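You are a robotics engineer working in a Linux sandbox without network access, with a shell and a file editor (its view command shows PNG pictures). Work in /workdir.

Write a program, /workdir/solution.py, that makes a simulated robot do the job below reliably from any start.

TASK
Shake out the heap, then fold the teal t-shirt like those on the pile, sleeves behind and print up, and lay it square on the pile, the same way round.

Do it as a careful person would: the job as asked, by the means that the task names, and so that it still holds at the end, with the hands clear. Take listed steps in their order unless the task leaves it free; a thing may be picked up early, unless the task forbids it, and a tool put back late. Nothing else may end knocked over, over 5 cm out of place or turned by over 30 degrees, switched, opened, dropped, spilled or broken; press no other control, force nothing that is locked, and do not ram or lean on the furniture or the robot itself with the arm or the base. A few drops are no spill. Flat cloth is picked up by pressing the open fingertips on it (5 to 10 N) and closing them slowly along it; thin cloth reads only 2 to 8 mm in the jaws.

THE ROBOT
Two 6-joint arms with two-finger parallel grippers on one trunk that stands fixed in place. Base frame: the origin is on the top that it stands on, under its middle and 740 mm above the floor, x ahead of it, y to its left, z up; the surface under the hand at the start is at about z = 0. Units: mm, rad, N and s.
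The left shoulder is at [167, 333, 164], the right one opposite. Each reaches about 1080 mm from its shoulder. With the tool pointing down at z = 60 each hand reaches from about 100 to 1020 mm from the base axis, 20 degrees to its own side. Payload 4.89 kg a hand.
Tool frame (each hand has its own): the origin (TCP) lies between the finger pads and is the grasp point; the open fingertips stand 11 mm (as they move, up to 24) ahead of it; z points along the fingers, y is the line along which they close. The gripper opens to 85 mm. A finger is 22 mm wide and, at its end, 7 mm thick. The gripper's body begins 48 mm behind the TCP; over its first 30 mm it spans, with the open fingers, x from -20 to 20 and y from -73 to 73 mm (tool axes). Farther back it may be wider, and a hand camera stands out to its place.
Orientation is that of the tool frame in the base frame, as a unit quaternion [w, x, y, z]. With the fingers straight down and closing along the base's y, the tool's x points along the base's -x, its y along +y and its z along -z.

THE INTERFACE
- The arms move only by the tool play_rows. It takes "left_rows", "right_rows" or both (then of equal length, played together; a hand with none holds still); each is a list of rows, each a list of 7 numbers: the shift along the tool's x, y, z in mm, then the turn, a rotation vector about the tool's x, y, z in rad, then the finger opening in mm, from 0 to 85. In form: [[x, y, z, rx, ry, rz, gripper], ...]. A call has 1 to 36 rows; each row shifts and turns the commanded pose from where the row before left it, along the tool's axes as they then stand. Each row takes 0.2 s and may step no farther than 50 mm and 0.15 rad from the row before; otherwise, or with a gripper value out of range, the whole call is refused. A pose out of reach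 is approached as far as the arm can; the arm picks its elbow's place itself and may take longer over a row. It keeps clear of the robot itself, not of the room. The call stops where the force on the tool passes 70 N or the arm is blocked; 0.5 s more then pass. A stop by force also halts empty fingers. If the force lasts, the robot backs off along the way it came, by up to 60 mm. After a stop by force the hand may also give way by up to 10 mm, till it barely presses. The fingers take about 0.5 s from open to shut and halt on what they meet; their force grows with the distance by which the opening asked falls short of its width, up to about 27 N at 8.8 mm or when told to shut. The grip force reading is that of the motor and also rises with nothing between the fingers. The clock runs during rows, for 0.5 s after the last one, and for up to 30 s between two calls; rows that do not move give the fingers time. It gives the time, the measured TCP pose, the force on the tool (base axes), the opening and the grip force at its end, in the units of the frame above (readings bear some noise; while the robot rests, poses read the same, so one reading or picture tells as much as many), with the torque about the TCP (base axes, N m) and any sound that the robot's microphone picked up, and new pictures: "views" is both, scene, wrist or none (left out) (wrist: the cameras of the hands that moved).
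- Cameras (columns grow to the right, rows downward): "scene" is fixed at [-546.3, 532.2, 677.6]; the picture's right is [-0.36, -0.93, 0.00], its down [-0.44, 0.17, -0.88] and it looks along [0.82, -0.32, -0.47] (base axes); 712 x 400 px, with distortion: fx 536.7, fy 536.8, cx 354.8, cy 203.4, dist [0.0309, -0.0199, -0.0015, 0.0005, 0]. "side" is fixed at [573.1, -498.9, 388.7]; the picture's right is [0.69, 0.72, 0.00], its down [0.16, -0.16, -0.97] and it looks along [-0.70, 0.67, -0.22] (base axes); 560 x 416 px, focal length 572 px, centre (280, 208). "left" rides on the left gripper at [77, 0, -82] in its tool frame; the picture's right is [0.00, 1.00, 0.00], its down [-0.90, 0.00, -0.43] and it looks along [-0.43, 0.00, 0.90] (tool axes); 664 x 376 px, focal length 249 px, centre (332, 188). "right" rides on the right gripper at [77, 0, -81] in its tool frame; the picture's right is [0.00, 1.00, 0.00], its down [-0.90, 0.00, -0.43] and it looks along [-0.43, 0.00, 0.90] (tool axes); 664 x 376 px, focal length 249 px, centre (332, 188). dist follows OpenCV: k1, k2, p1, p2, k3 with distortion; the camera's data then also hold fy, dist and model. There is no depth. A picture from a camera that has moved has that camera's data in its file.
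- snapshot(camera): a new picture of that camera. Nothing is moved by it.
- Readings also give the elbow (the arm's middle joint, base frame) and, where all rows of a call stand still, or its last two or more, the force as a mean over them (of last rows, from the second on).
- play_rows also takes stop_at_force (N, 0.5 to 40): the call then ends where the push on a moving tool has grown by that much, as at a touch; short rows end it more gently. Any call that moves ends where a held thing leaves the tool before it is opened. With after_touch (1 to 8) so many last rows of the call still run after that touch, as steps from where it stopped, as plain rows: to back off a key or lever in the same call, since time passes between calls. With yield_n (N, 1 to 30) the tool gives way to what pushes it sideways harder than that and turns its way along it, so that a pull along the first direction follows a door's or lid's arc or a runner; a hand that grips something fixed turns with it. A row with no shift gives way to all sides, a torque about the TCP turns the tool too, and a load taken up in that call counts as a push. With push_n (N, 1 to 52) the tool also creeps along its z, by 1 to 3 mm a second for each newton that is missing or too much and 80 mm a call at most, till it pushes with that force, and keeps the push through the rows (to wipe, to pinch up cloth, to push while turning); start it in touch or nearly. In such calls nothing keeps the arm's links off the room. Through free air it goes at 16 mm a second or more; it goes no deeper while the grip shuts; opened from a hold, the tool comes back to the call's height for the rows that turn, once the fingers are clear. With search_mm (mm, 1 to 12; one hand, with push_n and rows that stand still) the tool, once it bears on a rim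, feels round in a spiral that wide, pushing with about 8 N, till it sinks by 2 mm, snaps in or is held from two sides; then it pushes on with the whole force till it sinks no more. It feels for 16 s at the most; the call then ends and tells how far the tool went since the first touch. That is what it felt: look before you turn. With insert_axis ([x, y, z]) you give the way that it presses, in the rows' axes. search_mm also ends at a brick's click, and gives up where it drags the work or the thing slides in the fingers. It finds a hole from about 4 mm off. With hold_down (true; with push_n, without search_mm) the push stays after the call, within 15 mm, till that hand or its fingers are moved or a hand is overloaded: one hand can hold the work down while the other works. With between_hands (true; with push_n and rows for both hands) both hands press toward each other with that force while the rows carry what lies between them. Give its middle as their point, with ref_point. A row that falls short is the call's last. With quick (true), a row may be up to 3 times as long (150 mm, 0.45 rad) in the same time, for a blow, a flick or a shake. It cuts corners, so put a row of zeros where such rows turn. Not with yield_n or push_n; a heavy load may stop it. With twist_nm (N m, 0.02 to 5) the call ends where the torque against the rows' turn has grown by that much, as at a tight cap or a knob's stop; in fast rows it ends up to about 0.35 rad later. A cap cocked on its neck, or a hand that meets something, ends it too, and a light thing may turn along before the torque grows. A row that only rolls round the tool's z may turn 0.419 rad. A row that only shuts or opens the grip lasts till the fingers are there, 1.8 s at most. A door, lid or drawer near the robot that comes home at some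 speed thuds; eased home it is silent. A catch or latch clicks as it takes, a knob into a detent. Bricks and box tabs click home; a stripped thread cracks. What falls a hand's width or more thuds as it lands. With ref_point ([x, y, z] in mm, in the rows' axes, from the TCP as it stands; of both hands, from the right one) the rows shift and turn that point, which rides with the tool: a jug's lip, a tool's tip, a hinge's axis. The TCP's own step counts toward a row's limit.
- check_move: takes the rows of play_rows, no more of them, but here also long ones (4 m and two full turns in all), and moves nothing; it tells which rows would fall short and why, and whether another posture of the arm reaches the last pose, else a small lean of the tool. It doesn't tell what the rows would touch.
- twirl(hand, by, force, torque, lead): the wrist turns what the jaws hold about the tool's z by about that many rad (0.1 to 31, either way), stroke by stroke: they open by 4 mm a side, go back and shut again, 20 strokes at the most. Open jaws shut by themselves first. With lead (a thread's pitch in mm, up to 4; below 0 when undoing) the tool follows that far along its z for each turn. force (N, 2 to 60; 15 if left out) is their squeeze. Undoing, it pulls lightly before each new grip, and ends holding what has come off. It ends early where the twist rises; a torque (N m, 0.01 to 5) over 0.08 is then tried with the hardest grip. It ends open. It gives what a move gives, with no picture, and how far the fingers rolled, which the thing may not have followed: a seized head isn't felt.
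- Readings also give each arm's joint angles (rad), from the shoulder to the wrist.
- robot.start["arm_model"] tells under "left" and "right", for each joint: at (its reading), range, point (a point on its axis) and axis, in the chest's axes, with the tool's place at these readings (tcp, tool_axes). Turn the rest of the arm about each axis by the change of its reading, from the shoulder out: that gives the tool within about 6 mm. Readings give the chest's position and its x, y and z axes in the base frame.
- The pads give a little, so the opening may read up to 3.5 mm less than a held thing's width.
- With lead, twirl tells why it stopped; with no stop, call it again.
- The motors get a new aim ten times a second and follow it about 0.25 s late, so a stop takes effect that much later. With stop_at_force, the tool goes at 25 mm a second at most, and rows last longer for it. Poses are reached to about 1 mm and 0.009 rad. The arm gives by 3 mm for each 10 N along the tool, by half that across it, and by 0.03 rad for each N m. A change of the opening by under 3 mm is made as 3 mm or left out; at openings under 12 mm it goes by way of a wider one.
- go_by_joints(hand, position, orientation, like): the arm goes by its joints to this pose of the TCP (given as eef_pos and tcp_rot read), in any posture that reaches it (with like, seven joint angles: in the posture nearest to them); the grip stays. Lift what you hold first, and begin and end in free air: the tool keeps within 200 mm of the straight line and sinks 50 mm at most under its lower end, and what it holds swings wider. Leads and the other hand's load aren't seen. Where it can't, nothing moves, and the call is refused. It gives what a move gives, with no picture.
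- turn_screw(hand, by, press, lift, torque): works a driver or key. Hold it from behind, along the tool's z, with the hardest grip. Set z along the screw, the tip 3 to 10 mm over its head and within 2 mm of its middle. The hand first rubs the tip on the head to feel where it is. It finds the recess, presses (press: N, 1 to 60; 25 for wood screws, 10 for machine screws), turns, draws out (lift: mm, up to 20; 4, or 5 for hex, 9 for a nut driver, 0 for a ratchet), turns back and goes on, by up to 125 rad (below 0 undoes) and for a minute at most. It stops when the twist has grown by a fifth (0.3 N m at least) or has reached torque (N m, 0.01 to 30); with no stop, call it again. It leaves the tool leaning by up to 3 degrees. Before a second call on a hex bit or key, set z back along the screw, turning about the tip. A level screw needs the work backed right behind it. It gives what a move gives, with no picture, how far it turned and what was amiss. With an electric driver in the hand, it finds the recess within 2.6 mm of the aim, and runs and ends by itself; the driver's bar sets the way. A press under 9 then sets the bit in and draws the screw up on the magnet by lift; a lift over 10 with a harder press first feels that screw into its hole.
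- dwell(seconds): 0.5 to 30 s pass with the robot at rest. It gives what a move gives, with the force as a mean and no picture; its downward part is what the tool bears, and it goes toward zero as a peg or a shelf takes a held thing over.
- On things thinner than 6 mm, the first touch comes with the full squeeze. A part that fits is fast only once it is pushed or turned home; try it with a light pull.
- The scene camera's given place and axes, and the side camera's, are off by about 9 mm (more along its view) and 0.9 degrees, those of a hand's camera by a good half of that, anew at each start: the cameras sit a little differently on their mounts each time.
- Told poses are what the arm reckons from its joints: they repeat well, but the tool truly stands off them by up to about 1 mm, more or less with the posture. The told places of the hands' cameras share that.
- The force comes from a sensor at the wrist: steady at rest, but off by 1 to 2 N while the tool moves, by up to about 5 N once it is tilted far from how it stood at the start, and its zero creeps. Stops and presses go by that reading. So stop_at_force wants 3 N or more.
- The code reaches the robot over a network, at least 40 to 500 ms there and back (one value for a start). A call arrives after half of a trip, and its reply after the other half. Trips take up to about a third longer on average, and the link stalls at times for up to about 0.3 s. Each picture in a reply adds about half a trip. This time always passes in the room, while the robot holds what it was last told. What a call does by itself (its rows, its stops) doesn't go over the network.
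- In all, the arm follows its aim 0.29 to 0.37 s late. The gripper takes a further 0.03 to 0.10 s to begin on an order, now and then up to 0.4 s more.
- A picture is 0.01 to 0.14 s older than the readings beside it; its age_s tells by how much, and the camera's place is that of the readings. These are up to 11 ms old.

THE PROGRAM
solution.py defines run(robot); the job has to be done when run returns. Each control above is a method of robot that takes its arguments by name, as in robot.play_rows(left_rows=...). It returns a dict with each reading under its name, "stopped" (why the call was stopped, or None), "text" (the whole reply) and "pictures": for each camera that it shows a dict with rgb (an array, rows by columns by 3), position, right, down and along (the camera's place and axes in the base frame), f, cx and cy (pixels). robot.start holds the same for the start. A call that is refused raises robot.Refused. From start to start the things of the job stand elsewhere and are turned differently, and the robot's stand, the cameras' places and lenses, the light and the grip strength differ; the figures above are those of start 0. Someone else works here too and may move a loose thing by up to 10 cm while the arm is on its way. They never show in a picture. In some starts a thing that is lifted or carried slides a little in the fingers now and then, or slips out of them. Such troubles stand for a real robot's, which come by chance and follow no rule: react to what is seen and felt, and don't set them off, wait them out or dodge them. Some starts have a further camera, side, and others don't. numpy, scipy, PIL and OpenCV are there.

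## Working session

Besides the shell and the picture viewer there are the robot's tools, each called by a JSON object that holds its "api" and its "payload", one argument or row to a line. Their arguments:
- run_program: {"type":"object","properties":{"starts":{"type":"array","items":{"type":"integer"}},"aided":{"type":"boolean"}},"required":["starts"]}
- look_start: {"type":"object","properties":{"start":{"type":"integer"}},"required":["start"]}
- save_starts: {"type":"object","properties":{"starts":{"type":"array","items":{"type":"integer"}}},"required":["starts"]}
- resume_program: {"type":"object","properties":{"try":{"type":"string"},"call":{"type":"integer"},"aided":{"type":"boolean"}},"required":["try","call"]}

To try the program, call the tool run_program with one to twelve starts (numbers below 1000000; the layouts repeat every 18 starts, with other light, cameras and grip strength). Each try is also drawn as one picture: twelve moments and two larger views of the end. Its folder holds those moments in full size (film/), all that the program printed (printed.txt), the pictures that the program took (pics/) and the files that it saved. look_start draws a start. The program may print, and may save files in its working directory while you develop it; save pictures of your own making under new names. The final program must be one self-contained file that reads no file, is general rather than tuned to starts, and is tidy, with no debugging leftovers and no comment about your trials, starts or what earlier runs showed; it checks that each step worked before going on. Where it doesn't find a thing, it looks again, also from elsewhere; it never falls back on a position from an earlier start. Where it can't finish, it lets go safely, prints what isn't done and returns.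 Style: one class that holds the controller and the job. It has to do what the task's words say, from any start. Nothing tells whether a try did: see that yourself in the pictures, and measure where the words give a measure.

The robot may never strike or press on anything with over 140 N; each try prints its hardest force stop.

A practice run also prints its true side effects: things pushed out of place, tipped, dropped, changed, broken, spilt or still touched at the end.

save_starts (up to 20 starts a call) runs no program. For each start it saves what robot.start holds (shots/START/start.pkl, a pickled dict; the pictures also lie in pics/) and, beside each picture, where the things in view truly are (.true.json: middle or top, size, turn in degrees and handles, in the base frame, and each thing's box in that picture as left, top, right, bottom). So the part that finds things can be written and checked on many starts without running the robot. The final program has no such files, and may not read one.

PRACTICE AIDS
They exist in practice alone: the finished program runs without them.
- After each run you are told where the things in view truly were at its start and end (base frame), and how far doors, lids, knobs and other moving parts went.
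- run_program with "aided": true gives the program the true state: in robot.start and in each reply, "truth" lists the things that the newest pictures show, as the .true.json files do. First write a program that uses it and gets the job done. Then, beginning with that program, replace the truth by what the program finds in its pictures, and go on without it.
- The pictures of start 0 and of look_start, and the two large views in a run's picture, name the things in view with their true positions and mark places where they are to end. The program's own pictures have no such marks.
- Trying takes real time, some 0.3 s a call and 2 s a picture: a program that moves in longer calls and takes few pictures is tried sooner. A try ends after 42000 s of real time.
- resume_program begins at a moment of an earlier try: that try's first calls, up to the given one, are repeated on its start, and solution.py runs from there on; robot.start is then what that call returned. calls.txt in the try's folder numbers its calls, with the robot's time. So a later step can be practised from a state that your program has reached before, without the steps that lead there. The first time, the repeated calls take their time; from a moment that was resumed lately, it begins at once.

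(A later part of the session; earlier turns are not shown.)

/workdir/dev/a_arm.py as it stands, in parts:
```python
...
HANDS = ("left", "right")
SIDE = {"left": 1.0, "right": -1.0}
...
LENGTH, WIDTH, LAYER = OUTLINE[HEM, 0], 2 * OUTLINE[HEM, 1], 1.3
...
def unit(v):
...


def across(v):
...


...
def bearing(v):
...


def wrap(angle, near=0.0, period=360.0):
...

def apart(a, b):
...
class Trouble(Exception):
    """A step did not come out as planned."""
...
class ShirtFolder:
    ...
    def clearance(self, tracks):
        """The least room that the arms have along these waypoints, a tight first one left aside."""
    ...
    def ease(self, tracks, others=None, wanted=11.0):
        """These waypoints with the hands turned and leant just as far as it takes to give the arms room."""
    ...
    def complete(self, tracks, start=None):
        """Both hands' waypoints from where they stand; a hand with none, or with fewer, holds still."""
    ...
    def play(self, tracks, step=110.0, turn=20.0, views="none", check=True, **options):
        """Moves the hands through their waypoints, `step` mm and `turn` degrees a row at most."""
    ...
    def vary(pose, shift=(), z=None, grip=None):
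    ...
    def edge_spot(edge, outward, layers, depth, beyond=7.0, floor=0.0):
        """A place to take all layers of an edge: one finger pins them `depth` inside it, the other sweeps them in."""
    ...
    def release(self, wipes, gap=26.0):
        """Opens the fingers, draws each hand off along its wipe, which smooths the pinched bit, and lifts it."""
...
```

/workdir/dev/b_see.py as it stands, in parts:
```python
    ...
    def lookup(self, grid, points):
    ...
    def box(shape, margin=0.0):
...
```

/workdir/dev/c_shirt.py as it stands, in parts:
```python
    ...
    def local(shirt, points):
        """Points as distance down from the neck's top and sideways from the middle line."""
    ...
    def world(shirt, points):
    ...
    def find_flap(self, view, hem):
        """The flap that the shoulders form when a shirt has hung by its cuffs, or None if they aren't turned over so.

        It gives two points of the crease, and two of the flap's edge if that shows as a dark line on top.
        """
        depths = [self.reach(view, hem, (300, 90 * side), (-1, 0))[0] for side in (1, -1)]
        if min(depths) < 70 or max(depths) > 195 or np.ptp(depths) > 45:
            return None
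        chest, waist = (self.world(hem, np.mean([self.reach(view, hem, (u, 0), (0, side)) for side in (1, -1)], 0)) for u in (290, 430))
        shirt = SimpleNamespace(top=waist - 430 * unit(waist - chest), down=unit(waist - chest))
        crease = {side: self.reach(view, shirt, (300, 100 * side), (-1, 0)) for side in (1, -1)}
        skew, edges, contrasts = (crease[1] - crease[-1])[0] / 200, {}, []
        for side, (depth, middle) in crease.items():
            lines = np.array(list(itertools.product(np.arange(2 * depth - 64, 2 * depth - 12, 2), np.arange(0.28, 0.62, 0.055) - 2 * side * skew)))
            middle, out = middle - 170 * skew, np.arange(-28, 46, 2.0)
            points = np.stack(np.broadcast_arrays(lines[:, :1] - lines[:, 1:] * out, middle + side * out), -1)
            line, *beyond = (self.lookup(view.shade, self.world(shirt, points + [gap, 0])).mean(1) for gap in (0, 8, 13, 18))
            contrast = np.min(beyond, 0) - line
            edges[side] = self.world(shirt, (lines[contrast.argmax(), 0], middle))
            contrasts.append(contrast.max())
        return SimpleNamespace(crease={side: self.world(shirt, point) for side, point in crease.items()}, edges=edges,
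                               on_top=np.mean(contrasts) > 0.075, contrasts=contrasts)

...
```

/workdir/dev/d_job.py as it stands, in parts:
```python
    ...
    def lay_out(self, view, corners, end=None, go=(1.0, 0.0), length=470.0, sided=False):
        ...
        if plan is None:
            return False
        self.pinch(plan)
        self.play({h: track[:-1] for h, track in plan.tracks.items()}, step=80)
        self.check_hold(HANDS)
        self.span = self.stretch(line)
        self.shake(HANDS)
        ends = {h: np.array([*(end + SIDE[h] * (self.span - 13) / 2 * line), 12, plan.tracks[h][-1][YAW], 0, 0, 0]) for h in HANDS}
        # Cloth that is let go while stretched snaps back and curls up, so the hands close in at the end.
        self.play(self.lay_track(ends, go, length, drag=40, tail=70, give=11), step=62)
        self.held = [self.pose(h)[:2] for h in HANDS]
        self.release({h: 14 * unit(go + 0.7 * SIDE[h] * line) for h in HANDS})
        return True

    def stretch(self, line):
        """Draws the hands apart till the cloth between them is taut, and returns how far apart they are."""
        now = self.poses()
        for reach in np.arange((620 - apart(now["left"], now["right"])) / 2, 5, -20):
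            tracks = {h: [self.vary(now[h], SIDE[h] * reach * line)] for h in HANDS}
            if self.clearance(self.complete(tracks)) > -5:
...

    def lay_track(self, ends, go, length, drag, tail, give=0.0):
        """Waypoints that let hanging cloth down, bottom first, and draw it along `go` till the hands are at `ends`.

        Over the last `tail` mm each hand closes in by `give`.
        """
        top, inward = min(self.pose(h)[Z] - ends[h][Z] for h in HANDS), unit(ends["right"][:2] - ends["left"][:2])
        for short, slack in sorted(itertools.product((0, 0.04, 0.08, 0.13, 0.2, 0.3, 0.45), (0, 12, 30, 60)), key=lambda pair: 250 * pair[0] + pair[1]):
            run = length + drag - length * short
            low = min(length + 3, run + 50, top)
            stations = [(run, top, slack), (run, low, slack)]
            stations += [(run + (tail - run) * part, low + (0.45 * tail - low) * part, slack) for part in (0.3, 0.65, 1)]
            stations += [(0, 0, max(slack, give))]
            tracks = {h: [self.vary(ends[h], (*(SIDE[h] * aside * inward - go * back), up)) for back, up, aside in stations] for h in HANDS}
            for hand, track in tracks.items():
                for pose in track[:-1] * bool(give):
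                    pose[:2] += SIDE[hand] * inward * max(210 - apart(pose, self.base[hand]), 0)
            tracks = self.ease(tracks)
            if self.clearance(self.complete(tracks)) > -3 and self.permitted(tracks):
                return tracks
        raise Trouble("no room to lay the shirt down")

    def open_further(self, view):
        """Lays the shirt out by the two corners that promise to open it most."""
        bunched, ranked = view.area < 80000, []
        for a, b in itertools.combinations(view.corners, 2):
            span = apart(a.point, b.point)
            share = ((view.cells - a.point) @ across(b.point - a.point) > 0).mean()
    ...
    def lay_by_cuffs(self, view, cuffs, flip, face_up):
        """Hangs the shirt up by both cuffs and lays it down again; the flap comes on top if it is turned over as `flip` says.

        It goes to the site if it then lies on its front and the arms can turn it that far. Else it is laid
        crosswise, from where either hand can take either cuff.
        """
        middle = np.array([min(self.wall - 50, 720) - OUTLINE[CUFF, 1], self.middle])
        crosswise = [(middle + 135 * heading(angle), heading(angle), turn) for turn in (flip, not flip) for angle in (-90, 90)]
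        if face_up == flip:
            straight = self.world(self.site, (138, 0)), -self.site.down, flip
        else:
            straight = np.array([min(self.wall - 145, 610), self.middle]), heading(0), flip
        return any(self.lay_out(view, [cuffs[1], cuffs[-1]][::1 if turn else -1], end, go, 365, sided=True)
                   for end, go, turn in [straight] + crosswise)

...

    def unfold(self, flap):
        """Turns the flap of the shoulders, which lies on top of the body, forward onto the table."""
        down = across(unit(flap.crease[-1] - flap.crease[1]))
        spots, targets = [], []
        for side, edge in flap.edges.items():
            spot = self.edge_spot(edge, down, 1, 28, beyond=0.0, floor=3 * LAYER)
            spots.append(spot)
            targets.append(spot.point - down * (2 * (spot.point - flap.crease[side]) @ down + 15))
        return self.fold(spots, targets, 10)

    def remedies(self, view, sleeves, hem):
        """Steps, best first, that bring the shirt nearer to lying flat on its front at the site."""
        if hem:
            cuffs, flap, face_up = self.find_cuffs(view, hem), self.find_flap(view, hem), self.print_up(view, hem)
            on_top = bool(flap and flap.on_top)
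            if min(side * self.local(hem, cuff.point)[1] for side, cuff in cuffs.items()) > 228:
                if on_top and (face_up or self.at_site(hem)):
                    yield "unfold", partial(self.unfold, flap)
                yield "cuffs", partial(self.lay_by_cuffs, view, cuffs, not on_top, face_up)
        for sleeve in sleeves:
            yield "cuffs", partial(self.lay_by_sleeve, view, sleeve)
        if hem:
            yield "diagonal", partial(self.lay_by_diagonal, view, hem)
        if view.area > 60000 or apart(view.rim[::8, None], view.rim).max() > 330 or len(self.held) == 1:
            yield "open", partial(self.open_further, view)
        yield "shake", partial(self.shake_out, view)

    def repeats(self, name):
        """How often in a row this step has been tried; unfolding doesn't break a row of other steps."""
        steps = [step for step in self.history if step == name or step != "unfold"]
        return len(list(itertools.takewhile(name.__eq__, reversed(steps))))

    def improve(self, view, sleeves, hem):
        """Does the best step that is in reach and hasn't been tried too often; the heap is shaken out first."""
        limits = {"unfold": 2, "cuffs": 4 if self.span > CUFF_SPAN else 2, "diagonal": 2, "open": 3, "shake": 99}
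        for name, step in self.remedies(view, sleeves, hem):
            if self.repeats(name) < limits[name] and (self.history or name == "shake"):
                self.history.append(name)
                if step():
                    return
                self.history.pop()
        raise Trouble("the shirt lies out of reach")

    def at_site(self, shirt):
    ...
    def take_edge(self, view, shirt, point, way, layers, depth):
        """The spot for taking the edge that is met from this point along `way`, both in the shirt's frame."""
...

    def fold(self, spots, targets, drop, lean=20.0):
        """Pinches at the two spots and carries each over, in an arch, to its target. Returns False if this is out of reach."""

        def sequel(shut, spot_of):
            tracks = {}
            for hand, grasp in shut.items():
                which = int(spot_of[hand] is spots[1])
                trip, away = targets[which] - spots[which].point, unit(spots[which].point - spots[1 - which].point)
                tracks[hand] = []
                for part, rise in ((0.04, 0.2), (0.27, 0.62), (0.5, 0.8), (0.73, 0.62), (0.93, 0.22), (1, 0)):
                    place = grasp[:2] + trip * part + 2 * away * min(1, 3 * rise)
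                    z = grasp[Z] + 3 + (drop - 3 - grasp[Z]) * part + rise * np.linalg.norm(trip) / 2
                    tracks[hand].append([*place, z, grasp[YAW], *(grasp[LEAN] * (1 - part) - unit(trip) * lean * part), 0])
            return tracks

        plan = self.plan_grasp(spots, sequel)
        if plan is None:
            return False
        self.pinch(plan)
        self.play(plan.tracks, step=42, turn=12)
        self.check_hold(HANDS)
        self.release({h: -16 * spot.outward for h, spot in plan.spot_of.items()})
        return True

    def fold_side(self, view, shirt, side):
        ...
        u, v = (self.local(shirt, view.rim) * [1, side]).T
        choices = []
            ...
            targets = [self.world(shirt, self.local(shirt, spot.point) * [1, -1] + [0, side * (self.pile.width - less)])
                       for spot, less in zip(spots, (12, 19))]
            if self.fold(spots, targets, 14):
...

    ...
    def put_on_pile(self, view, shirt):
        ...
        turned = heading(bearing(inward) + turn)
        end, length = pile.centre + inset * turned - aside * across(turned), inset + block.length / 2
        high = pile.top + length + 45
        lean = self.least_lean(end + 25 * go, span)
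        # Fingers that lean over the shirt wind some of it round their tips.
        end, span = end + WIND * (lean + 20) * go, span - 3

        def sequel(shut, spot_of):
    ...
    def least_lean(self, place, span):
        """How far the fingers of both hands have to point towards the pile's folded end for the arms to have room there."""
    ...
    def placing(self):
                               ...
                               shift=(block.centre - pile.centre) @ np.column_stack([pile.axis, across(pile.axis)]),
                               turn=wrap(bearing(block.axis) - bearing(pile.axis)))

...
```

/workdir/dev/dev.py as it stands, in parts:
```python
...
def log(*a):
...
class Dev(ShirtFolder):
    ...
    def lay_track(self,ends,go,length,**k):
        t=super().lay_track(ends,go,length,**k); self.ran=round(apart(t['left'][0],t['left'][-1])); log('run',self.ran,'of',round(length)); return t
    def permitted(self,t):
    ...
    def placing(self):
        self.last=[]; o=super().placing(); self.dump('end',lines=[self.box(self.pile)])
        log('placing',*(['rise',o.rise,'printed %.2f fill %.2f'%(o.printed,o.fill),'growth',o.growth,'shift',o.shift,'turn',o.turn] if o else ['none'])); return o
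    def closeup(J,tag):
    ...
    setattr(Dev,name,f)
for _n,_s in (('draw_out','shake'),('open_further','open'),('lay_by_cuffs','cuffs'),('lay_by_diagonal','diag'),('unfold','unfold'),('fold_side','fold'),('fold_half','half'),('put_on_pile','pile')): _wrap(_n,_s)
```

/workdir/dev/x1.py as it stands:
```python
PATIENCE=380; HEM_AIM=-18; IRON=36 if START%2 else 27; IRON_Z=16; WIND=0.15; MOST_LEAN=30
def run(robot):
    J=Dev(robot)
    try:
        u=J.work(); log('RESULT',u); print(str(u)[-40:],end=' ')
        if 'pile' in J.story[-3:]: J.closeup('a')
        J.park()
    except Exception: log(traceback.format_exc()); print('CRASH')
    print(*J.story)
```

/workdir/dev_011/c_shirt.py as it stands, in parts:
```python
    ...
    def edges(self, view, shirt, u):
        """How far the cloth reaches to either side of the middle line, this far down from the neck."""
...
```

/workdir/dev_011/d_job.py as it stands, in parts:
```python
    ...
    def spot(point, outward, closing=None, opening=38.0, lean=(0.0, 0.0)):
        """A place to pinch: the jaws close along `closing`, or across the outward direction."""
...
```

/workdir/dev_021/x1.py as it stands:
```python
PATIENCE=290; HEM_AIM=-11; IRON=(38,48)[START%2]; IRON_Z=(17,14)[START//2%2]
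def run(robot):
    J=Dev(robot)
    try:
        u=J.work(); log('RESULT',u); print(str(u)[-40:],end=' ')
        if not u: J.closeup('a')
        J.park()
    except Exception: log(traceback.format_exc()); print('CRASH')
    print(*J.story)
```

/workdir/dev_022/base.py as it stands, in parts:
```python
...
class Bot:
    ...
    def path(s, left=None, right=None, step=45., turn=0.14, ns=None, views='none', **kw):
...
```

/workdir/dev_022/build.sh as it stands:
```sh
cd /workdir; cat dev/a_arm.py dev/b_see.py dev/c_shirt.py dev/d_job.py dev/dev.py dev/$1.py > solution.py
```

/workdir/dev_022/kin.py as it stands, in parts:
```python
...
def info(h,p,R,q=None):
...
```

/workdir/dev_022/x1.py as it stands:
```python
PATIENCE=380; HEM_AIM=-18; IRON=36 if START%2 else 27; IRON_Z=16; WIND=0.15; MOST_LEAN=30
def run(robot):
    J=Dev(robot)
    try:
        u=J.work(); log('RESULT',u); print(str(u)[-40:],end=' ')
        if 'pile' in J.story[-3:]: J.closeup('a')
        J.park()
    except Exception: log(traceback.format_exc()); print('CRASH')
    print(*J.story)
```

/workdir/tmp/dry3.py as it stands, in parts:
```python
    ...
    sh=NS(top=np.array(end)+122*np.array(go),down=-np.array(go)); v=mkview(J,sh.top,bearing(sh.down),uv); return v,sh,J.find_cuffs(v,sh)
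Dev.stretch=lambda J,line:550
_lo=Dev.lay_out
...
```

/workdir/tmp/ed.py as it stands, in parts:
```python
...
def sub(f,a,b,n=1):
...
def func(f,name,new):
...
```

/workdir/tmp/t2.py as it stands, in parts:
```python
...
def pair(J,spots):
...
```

View /workdir/tmp/m.png

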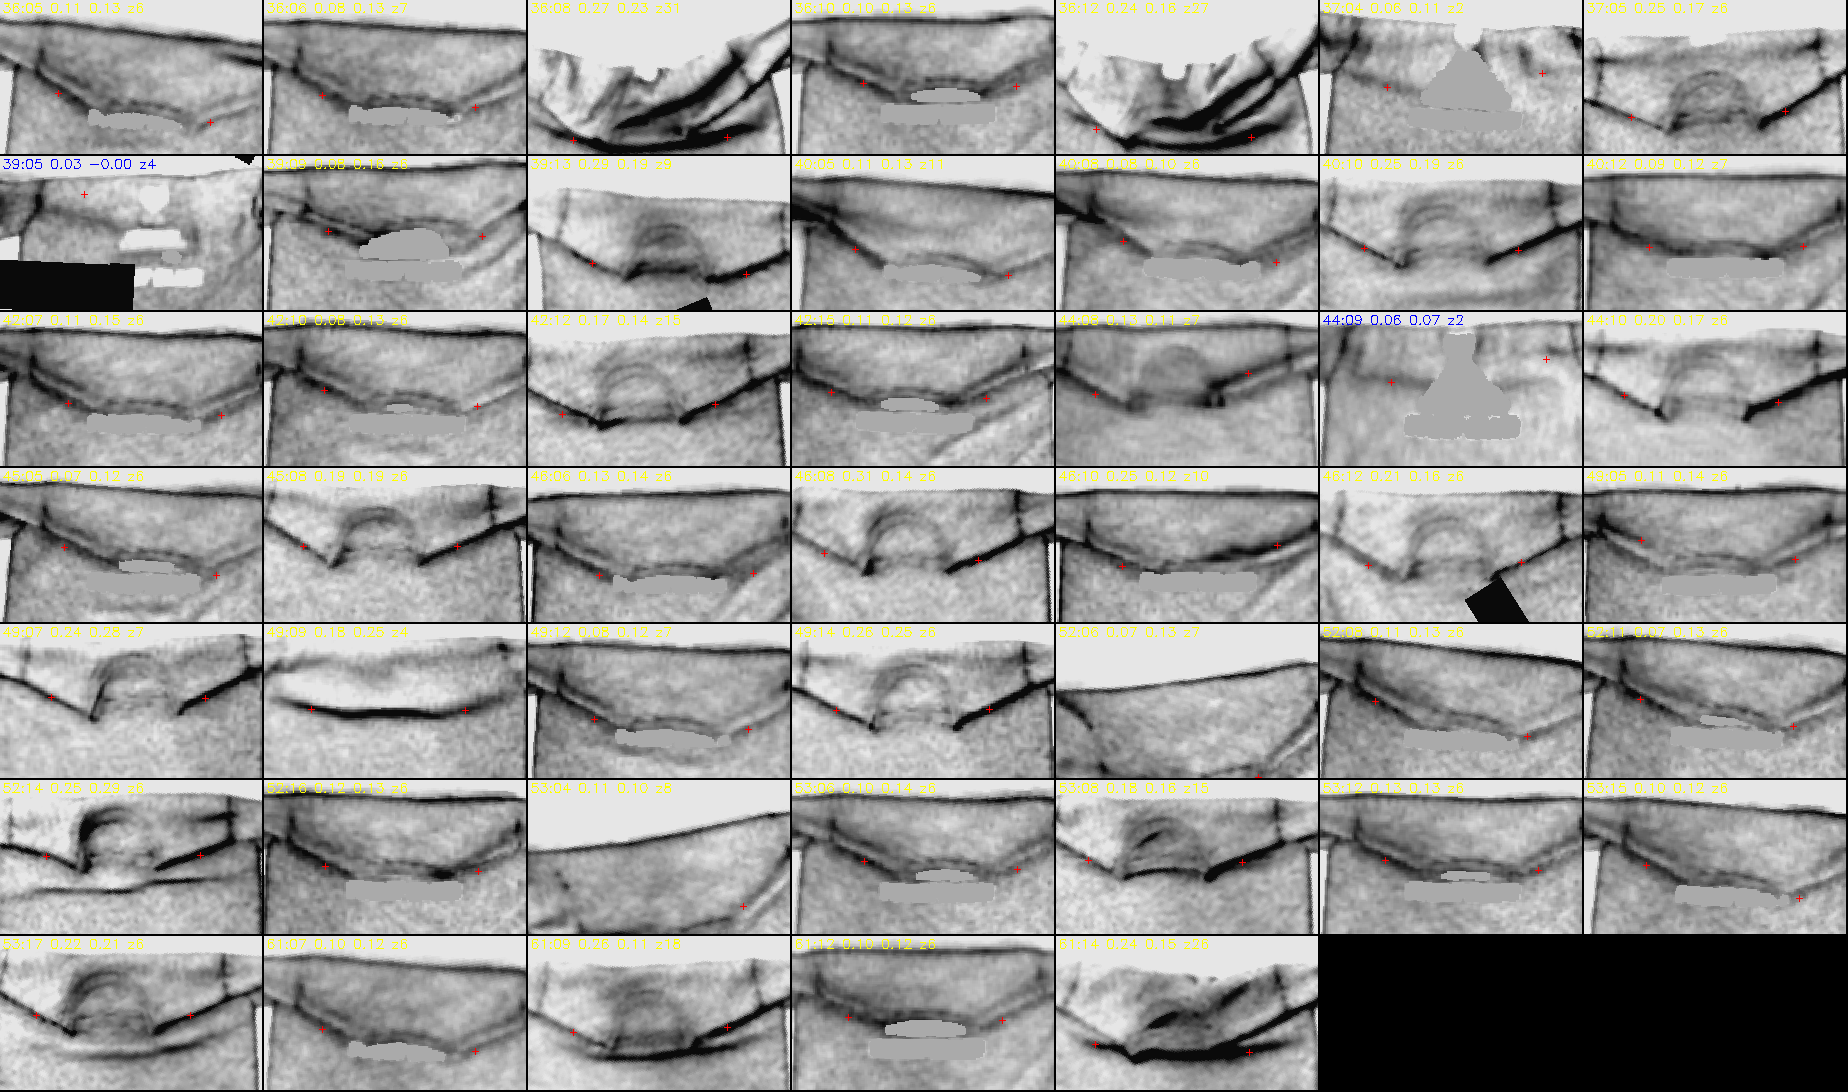

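View /workdir/tmp/a.png

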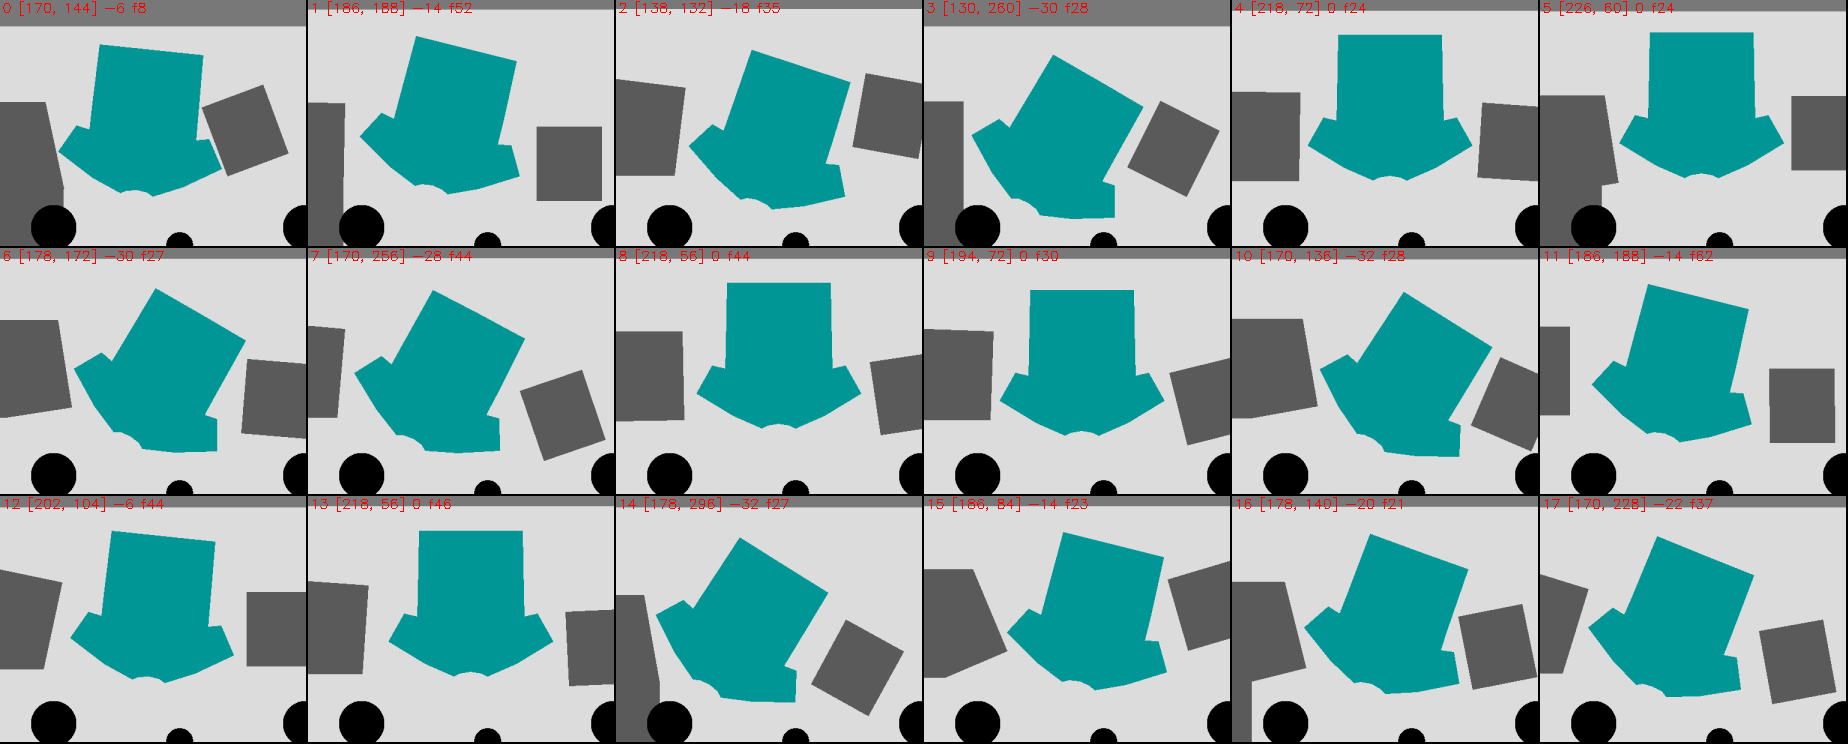

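```bash
cd /workdir; cat > tmp/e2.py <<'E'
import sys; sys.path.insert(0,'/workdir/tmp')
from ed import *
sub('c_shirt.py','''        return SimpleNamespace(crease={side: self.world(shirt, point) for side, point in crease.items()}, edges=edges,
                               on_top=np.mean(contrasts) > 0.075, contrasts=contrasts)''','''        bare = (np.abs(self.local(shirt, view.ink) - [np.mean(depths) + 42, 0]) < [14, 80]).all(1).sum() > 60
        return SimpleNamespace(crease={side: self.world(shirt, point) for side, point in crease.items()}, edges=edges,
                               on_top=np.mean(contrasts) > 0.075 and not bare, contrasts=contrasts)''')
sub('d_job.py','''        # Cloth that is let go while stretched snaps back and curls up, so the hands close in at the end.
        self.play(self.lay_track(ends, go, length, drag=40, tail=70, give=11), step=62)
        self.held = [self.pose(h)[:2] for h in HANDS]
        self.release({h: 14 * unit(go + 0.7 * SIDE[h] * line) for h in HANDS})
''','''        # Cloth that is let go while stretched snaps back and curls up, so the hands close in at the end.
        tracks = self.lay_track(ends, go, length, drag=40, tail=70, give=11)
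        if any(track[-3][Z] > self.clutter_top for track in tracks.values()):
            self.play({h: track[:-2] for h, track in tracks.items()}, step=48)
            self.play({h: track[-2:] for h, track in tracks.items()}, step=6, turn=8, stop_at_force=10)
        else:
            self.play(tracks, step=62)
        self.held = [self.pose(h)[:2] for h in HANDS]
        self.release({h: 14 * unit(go + SIDE[h] * line * np.clip(self.lookup(self.free, place) / 14 - 2, -1, 0.7))
                      for h, place in zip(HANDS, self.held)})
''')
func('d_job.py','lay_track','''
    def lay_track(self, ends, go, length, drag, tail, give=0.0):
        """Waypoints that let hanging cloth down, bottom first, and draw it along `go` till the hands are at `ends`.

        The last `tail` mm are flat, but a hand that passes near other things keeps above them and comes down
        steeply. At the very end each hand closes in by `give`.
        """
        top, inward = min(self.pose(h)[Z] - ends[h][Z] for h in HANDS), unit(ends["right"][:2] - ends["left"][:2])
        backs = np.arange(0, 135, 5)
        lanes = {h: np.minimum.accumulate(self.lookup(self.free, ends[h][:2] - np.outer(backs, go))) for h in HANDS}
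        hurdles = {h: self.clutter_top + 20 - ends[h][Z] for h in HANDS if lanes[h][-1] < 26 and ends[h][Z] < self.clutter_top}
        tail = min([tail] + [1.25 * backs[lanes[h] > 14].max(initial=0) for h in hurdles])
        for short, slack in sorted(itertools.product((0, 0.04, 0.08, 0.13, 0.2, 0.3, 0.45), (0, 12, 30, 60)), key=lambda pair: 100 * pair[0] + pair[1]):
            run, tracks = length + drag - length * short, {}
            for hand in HANDS:
                first, last = np.array([run, min(length + 3, run + 50, top)]), np.array([tail, hurdles.get(hand, 0.45 * tail)])
                stations = [(run, top), *(first + (last - first) * part for part in (0, 0.3, 0.65, 1)), 0.15 * last]
                track = [self.vary(ends[hand], (*(SIDE[hand] * slack * inward - go * back), up)) for back, up in stations]
                for pose in track * bool(give):
                    pose[:2] += SIDE[hand] * inward * max(210 - apart(pose, self.base[hand]), 0)
                tracks[hand] = track + [self.vary(ends[hand], SIDE[hand] * max(slack, give) * inward)]
            tracks = self.ease(tracks)
            if self.clearance(self.complete(tracks)) > -3 and self.permitted(tracks):
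                return tracks
        raise Trouble("no room to lay the shirt down")
''')
sub('d_job.py','min(self.wall - 145, 610)','min(self.wall - 168, 605)')
func('d_job.py','unfold','''
    def unfold(self, flap):
        """Turns the flap of the shoulders, which lies on top of the body, forward onto the table."""
        down = across(unit(flap.crease[-1] - flap.crease[1]))
        inside = INSIDE[self.history.count("unfold") % len(INSIDE)]
        spots = [self.edge_spot(edge - inside * down, down, 1, 26, beyond=0.0, floor=3 * LAYER) for edge in flap.edges.values()]
        return self.fold(spots, [spot.point - down * (2 * (spot.point - flap.crease[1]) @ down + 15) for spot in spots], 10, wipe=16 + inside)

    def tug(self, view, hem):
        """Draws the shoulders away from the hem, to take ripples out of the body."""
        spots = [self.take_edge(view, hem, (150, 100 * side), (-1, 0), 2, 24) for side in (1, -1)]
        return self.fold(spots, [spot.point - hem.down * max(self.local(hem, spot.point)[0] - 30, 15) for spot in spots], 8)
''')
sub('d_job.py','''                    yield "unfold", partial(self.unfold, flap)
''','''                    yield "unfold", partial(self.unfold, flap)
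                if not flap and not face_up and self.at_site(hem) and view.area > 160000:
                    yield "tug", partial(self.tug, view, hem)
''')
sub('d_job.py','''        """How often in a row this step has been tried; unfolding doesn't break a row of other steps."""
        steps = [step for step in self.history if step == name or step != "unfold"]''','''        """How often in a row this step has been tried; those that leave the shirt lying don't break a row of others."""
        steps = [step for step in self.history if step == name or step not in ("unfold", "tug")]''')
sub('d_job.py','{"unfold": 2, "cuffs": 4 if','{"unfold": 3, "tug": 1, "cuffs": 6 if')
sub('d_job.py','def fold(self, spots, targets, drop, lean=20.0):','def fold(self, spots, targets, drop, wipe=16.0):')
sub('d_job.py','unit(trip) * lean * part','unit(trip) * 20 * part')
sub('d_job.py','self.release({h: -16 * spot.outward for h, spot in plan.spot_of.items()})','self.release({h: wipe * unit(targets[0] - spots[0].point) for h in HANDS})')
sub('d_job.py','zip(spots, (12, 19))','zip(spots, (4, 10))')
sub('d_job.py','''        end, length = pile.centre + inset * turned - aside * across(turned), inset + block.length / 2
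        high = pile.top + length + 45
        lean = self.least_lean(end + 25 * go, span)
        # Fingers that lean over the shirt wind some of it round their tips.
        end, span = end + WIND * (lean + 20) * go, span - 3
''','''        # The last stroke draws the shirt along a little, and it must not come to touch an arm's foot.
        short = 5 + np.clip(105 - min(apart(self.box(pile), foot).min() for foot in self.base.values()), 0, 8)
        end, length = pile.centre + (inset - short) * turned - aside * across(turned), inset + block.length / 2
        high, lean, span = pile.top + length + 45, self.least_lean(end + 25 * go, span), span - 3
''')
sub('d_job.py','''                               turn=wrap(bearing(block.axis)''','''                               mark=(block.mark - pile.mark) @ np.column_stack([pile.axis, across(pile.axis)]),
                               turn=wrap(bearing(block.axis)''')
sub('dev.py',"'shift',o.shift,","'shift',o.shift,'mark',o.mark,")
sub('dev.py',"('unfold','unfold'),","('unfold','unfold'),('tug','tug'),")
sub('dev.py',"log('run',self.ran,'of',round(length)); return t","self.info=getattr(self,'info','')+' w%d t%d z%d,%d'%(apart(ends['left'],ends['right'])-apart(t['left'][-3],t['right'][-3]),apart(t['left'][-3],t['left'][-2])/.85,t['left'][-3][Z],t['right'][-3][Z]); log('run',self.ran,'of',round(length),self.info[self.info.rfind(' w'):]); return t")
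E
python3 tmp/e2.py; sed -i '1s/.*/PATIENCE=420; HEM_AIM=-18; IRON=30; IRON_Z=16; MOST_LEAN=30; INSIDE=(3,9,9)/' dev/x1.py; sh dev/build.sh x1; sed -i 's/lambda J,line:550/lambda J,line:556/' tmp/dry3.py; (python3 tmp/dry3.py kafbp 0,1,2,3,4,5,6,7,8 > tmp/o1.txt 2>&1 &  python3 tmp/dry3.py kafbp 9,10,11,12,13,14,15,16,17 > tmp/o2.txt 2>&1; wait); cat tmp/o1.txt tmp/o2.txt
```

```text
s 0 site [170. 144.] -6 free 3 5 AK: rl12/0 w0 t70 z43,43>1/4 go-90[410] unfold: lr0/0>13/16 AF: lr0/0 w0 t70 z82,82>0/0 go0[417] unfold: rl0/0>7/3 >site: rl0/0 w0 t70 z43,43>5/14 go-90[410] fold+1: lr0/6>19/19 fold-1: rl24/0>18/16 half: lr0/0>14/9 pile: lr0/0 w0 t45 z101,101 L-10 0,-10,0|0,-10,0 0,0,0|0,0,0 r28[218]
s 1 site [186. 188.] -14 free 47 53 AK: rl0/0 w0 t70 z43,82>0/0 go166[391] unfold: lr0/0>3/18 AF: lr0/0 w0 t70 z43,43>0/0 go0[409] unfold: rl0/0>6/8 >site: rl0/0 w0 t70 z43,82>0/0 go166[391] fold+1: lr0/13>19/19 fold-1: rl0/0>17/19 half: lr0/0>10/10 pile: lr0/0 w0 t45 z104,104 L30 -5,28,6|-5,36,5 -5,34,7|-7,47,14 r1[218]
s 2 site [138. 132.] -18 free 31 165 AK: rl0/0 w0 t70 z43,82>0/0 go162[405] unfold: lr0/0>13/8 AF: lr0/0 w0 t70 z82,43>0/0 go0[408] unfold: rl0/0>7/8 >site: rl0/0 w0 t70 z43,82>0/0 go162[405] fold+1: lr0/0>19/19 fold-1: rl0/22>19/19 half: lr0/0>15/9 pile: lr0/0 w0 t45 z103,103 L-15 0,-17,-1|0,-12,-3 0,0,-1|0,0,-3 r38[218]
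s 3 site [130. 260.] -30 free 23 162 AK: rl0/0 w0 t70 z43,82>0/0 go150[376] unfold: lr0/0>18/3 AF: lr0/0 w0 t70 z82,43>0/0 go0[416] unfold: rl0/0>4/7 >site: rl0/0 w0 t70 z43,82>0/0 go150[376] fold+1: lr22/0>19/19 fold-1: rl0/0>19/22 half: lr0/0>24/16 pile: lr0/0 w0 t45 z99,99 L-20 0,-19,0|0,-18,3 0,0,0|0,0,3 r30[217]
s 4 site [218.  72.] 0 free 23 19 AK: rl0/0 w0 t70 z82,82>2/3 go-180[405] unfold: lr0/0>15/15 AF: lr0/0 w0 t70 z82,43>0/0 go0[407] unfold: rl0/0>5/6 >site: rl0/0 w0 t70 z82,82>3/3 go-180[405] fold+1: rl0/0>19/19 fold-1: rl0/0>19/19 half: lr0/0>22/24 pile: lr0/0 w0 t45 z100,100 L30 0,29,0|0,30,0 0,37,0|0,37,0 r2[218]
s 5 site [226.  60.] 0 free 19 21 AK: rl0/0 w0 t70 z82,82>2/2 go-180[391] unfold: lr0/0>19/19 AF: lr0/0 w0 t70 z43,82>0/0 go0[406] unfold: rl0/0>6/6 >site: rl0/0 w0 t70 z82,82>2/2 go-180[391] fold+1: lr6/13>19/19 fold-1: rl0/0>19/19 half: lr0/0>20/20 pile: lr0/0 w0 t45 z102,102 L20 0,19,0|0,19,0 0,24,0|0,25,0 r10[218]
s 6 site [178. 172.] -30 free 23 97 AK: rl0/0 w0 t70 z43,82>0/0 go150[376] unfold: lr0/0>6/16 AF: lr0/0 w0 t70 z43,43>0/0 go0[407] unfold: rl0/0>5/9 >site: rl0/0 w0 t70 z43,82>0/0 go150[376] fold+1: lr6/0>19/20 fold-1: lr0/0>19/19 half: lr0/0>2/10 pile: lr0/0 w0 t45 z100,100 L30 -5,32,-1|-6,28,2 -14,46,1|-5,37,11 r3[217]
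s 7 site [170. 256.] -28 free 39 122 AK: rl0/0 w0 t70 z43,82>0/0 go152[391] unfold: lr0/0>11/11 AF: lr0/0 w0 t70 z82,43>0/0 go0[409] unfold: rl0/0>8/5 >site: rl0/0 w0 t70 z43,82>0/0 go152[391] fold+1: lr0/0>20/19 fold-1: rl0/0>25/12 half: lr0/0>18/9 pile: lr0/0 w0 t44 z103,103 L30 13,35,1|4,33,7 11,48,6|9,35,20 r0[217]
s 8 site [218.  56.] 0 free 39 40 AK: rl0/0 w0 t70 z43,43>0/0 go-180[405] unfold: lr0/0>19/19 AF: lr0/0 w0 t70 z43,43>0/0 go0[406] unfold: rl0/0>8/11 >site: rl0/0 w0 t70 z43,43>0/0 go-180[405] fold+1: lr22/6>19/19 fold-1: rl13/0>19/19 half: lr0/0>20/19 pile: lr0/0 w0 t45 z102,102 L30 -8,31,4|-1,34,6 -1,43,7|3,44,15 r1[218]

s 9 site [194.  72.] 0 free 25 34 AK: rl0/0 w0 t70 z82,82>4/2 go-180[405] unfold: lr0/0>21/20 AF: lr0/0 w0 t70 z82,43>0/0 go0[407] unfold: rl0/0>6/7 >site: rl0/0 w0 t70 z82,82>0/0 go-180[405] fold+1: lr0/6>19/19 fold-1: rl6/0>19/20 half: lr0/0>20/21 pile: lr0/0 w0 t45 z101,101 L30 6,40,5|-7,32,13 8,57,10|-6,40,26 r1[218]
s 10 site [170. 136.] -32 free 23 104 AK: rl0/0 w0 t69 z43,82>0/0 go148[391] unfold: lr0/0>11/9 AF: lr0/0 w0 t70 z82,43>0/0 go0[406] unfold: rl0/0>6/5 >site: rl0/0 w0 t69 z43,82>0/0 go148[391] fold+1: lr0/0>19/19 fold-1: rl0/0>21/19 half: lr0/0>5/8 pile: lr0/0 w0 t44 z98,98 L30 -8,32,0|0,33,2 -15,43,0|3,46,10 r1[218]
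s 11 site [186. 188.] -14 free 69 57 AK: rl0/0 w0 t70 z43,82>0/0 go166[391] unfold: lr0/0>4/16 AF: lr0/0 w0 t70 z43,43>0/0 go0[409] unfold: rl0/0>5/8 >site: rl0/0 w0 t70 z43,82>0/0 go166[391] fold+1: lr0/13>19/19 fold-1: rl0/0>16/19 half: lr0/0>6/10 pile: lr0/0 w0 t45 z103,103 L30 0,29,0|0,30,0 -5,38,1|1,37,6 r2[218]
s 12 site [202. 104.] -6 free 61 39 AK: rl0/0 w0 t69 z43,82>0/0 go174[391] unfold: lr0/0>19/20 AF: lr0/0 w0 t70 z43,43>0/0 go0[407] unfold: rl0/0>5/8 >site: rl0/0 w0 t69 z43,82>0/0 go174[391] fold+1: lr0/21>22/25 fold-1: rl22/0>20/20 half: lr0/0>15/19 pile: lr0/0 w0 t45 z100,100 L20 0,19,0|0,19,0 0,24,0|0,25,0 r16[218]
s 13 site [218.  56.] 0 free 75 41 AK: rl0/0 w0 t70 z43,43>0/0 go-180[405] unfold: lr0/0>19/19 AF: lr0/0 w0 t70 z43,43>0/0 go0[407] unfold: rl0/0>6/8 >site: rl0/0 w0 t70 z43,43>0/0 go-180[405] fold+1: lr0/6>19/20 fold-1: rl5/0>19/19 half: lr0/0>20/19 pile: lr0/0 w0 t45 z102,102 L30 1,36,4|4,33,13 -1,56,12|2,39,26 r0[218]
s 14 site [178. 296.] -32 free 23 75 AK: rl0/0 w0 t56 z37,82>0/0 go148[376] unfold: lr0/0>18/9 AF: lr0/0 w0 t70 z43,43>0/0 go0[408] unfold: rl0/0>6/5 >site: rl0/0 w0 t56 z37,82>0/0 go148[376] fold+1: lr0/0>20/19 fold-1: lr0/0>19/19 half: lr0/0>26/20 pile: lr0/0 w0 t45 z99,99 L-20 0,-19,0|7,-19,0 0,0,0|7,0,6 r8[218]
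s 15 site [186.  84.] -14 free 18 96 AK: rl0/0 w0 t70 z43,82>2/1 go166[391] unfold: lr0/0>10/21 AF: lr0/0 w0 t50 z34,82>0/0 go0[406] unfold: rl0/0>5/6 >site: rl0/0 w0 t70 z43,82>0/1 go166[391] fold+1: lr22/0>19/19 fold-1: rl0/0>21/20 half: lr0/0>16/15 pile: lr0/0 w0 t44 z102,102 L0 0,1,1|3,0,-2 0,2,1|3,0,-2 r15[218]
s 16 site [178. 140.] -20 free 21 36 AK: rl0/0 w0 t31 z26,82>2/4 go160[391] unfold: lr0/0>9/11 AF: lr0/0 w0 t70 z43,43>0/0 go0[408] unfold: rl0/0>5/6 >site: rl0/0 w0 t31 z26,82>1/5 go160[376] fold+1: lr22/0>19/19 fold-1: rl22/0>21/18 half: lr0/0>2/11 pile: lr0/0 w0 t45 z102,102 L30 0,30,0|0,30,0 -11,43,6|-6,37,7 r3[218]
s 17 site [170. 228.] -22 free 32 91 AK: rl0/0 w0 t69 z43,82>0/0 go158[391] unfold: lr0/0>6/9 AF: lr0/0 w0 t70 z82,43>0/0 go0[409] unfold: rl0/0>7/5 >site: rl0/0 w0 t69 z43,82>0/0 go158[391] fold+1: lr0/0>19/19 fold-1: lr0/0>19/19 half: lr0/0>11/5 pile: lr0/0 w0 t45 z102,102 L30 5,35,-2|0,28,6 -7,39,5|-1,34,17 r1[218]
```

```bash
cd /workdir && ls && wc -l dev/*.py && cat dev/build.sh && cat dev/x1.py
```

```text
dev
dev_011
dev_015
dev_020
dev_021
dev_022
pics
runs
shots
solution.py
start0
tmp
   471 dev/a_arm.py
   314 dev/b_see.py
   131 dev/base.py
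   170 dev/c_shirt.py
     9 dev/close.py
   371 dev/core.py
   439 dev/d_job.py
    85 dev/dev.py
    12 dev/e1.py
    13 dev/e2.py
    31 dev/e3.py
    78 dev/e4.py
    28 dev/e5.py
   107 dev/e6.py
    15 dev/e7.py
    20 dev/ends.py
    30 dev/fake.py
    22 dev/flaps.py
    14 dev/hems.py
    21 dev/hooks.py
    33 dev/kin.py
    43 dev/looks.py
    13 dev/mont.py
    11 dev/snap.py
    17 dev/spans.py
    31 dev/stages.py
    21 dev/unf.py
    26 dev/viz.py
     9 dev/x1.py
    10 dev/x2.py
    15 dev/x3.py
    29 dev/x4.py
  2639 total
cd /workdir; cat dev/a_arm.py dev/b_see.py dev/c_shirt.py dev/d_job.py dev/dev.py dev/$1.py > solution.py
PATIENCE=420; HEM_AIM=-18; IRON=30; IRON_Z=16; MOST_LEAN=30; INSIDE=(3,9,9)
def run(robot):
    J=Dev(robot)
    try:
        u=J.work(); log('RESULT',u); print(str(u)[-40:],end=' ')
        if 'pile' in J.story[-3:]: J.closeup('a')
        J.park()
    except Exception: log(traceback.format_exc()); print('CRASH')
    print(*J.story)
```

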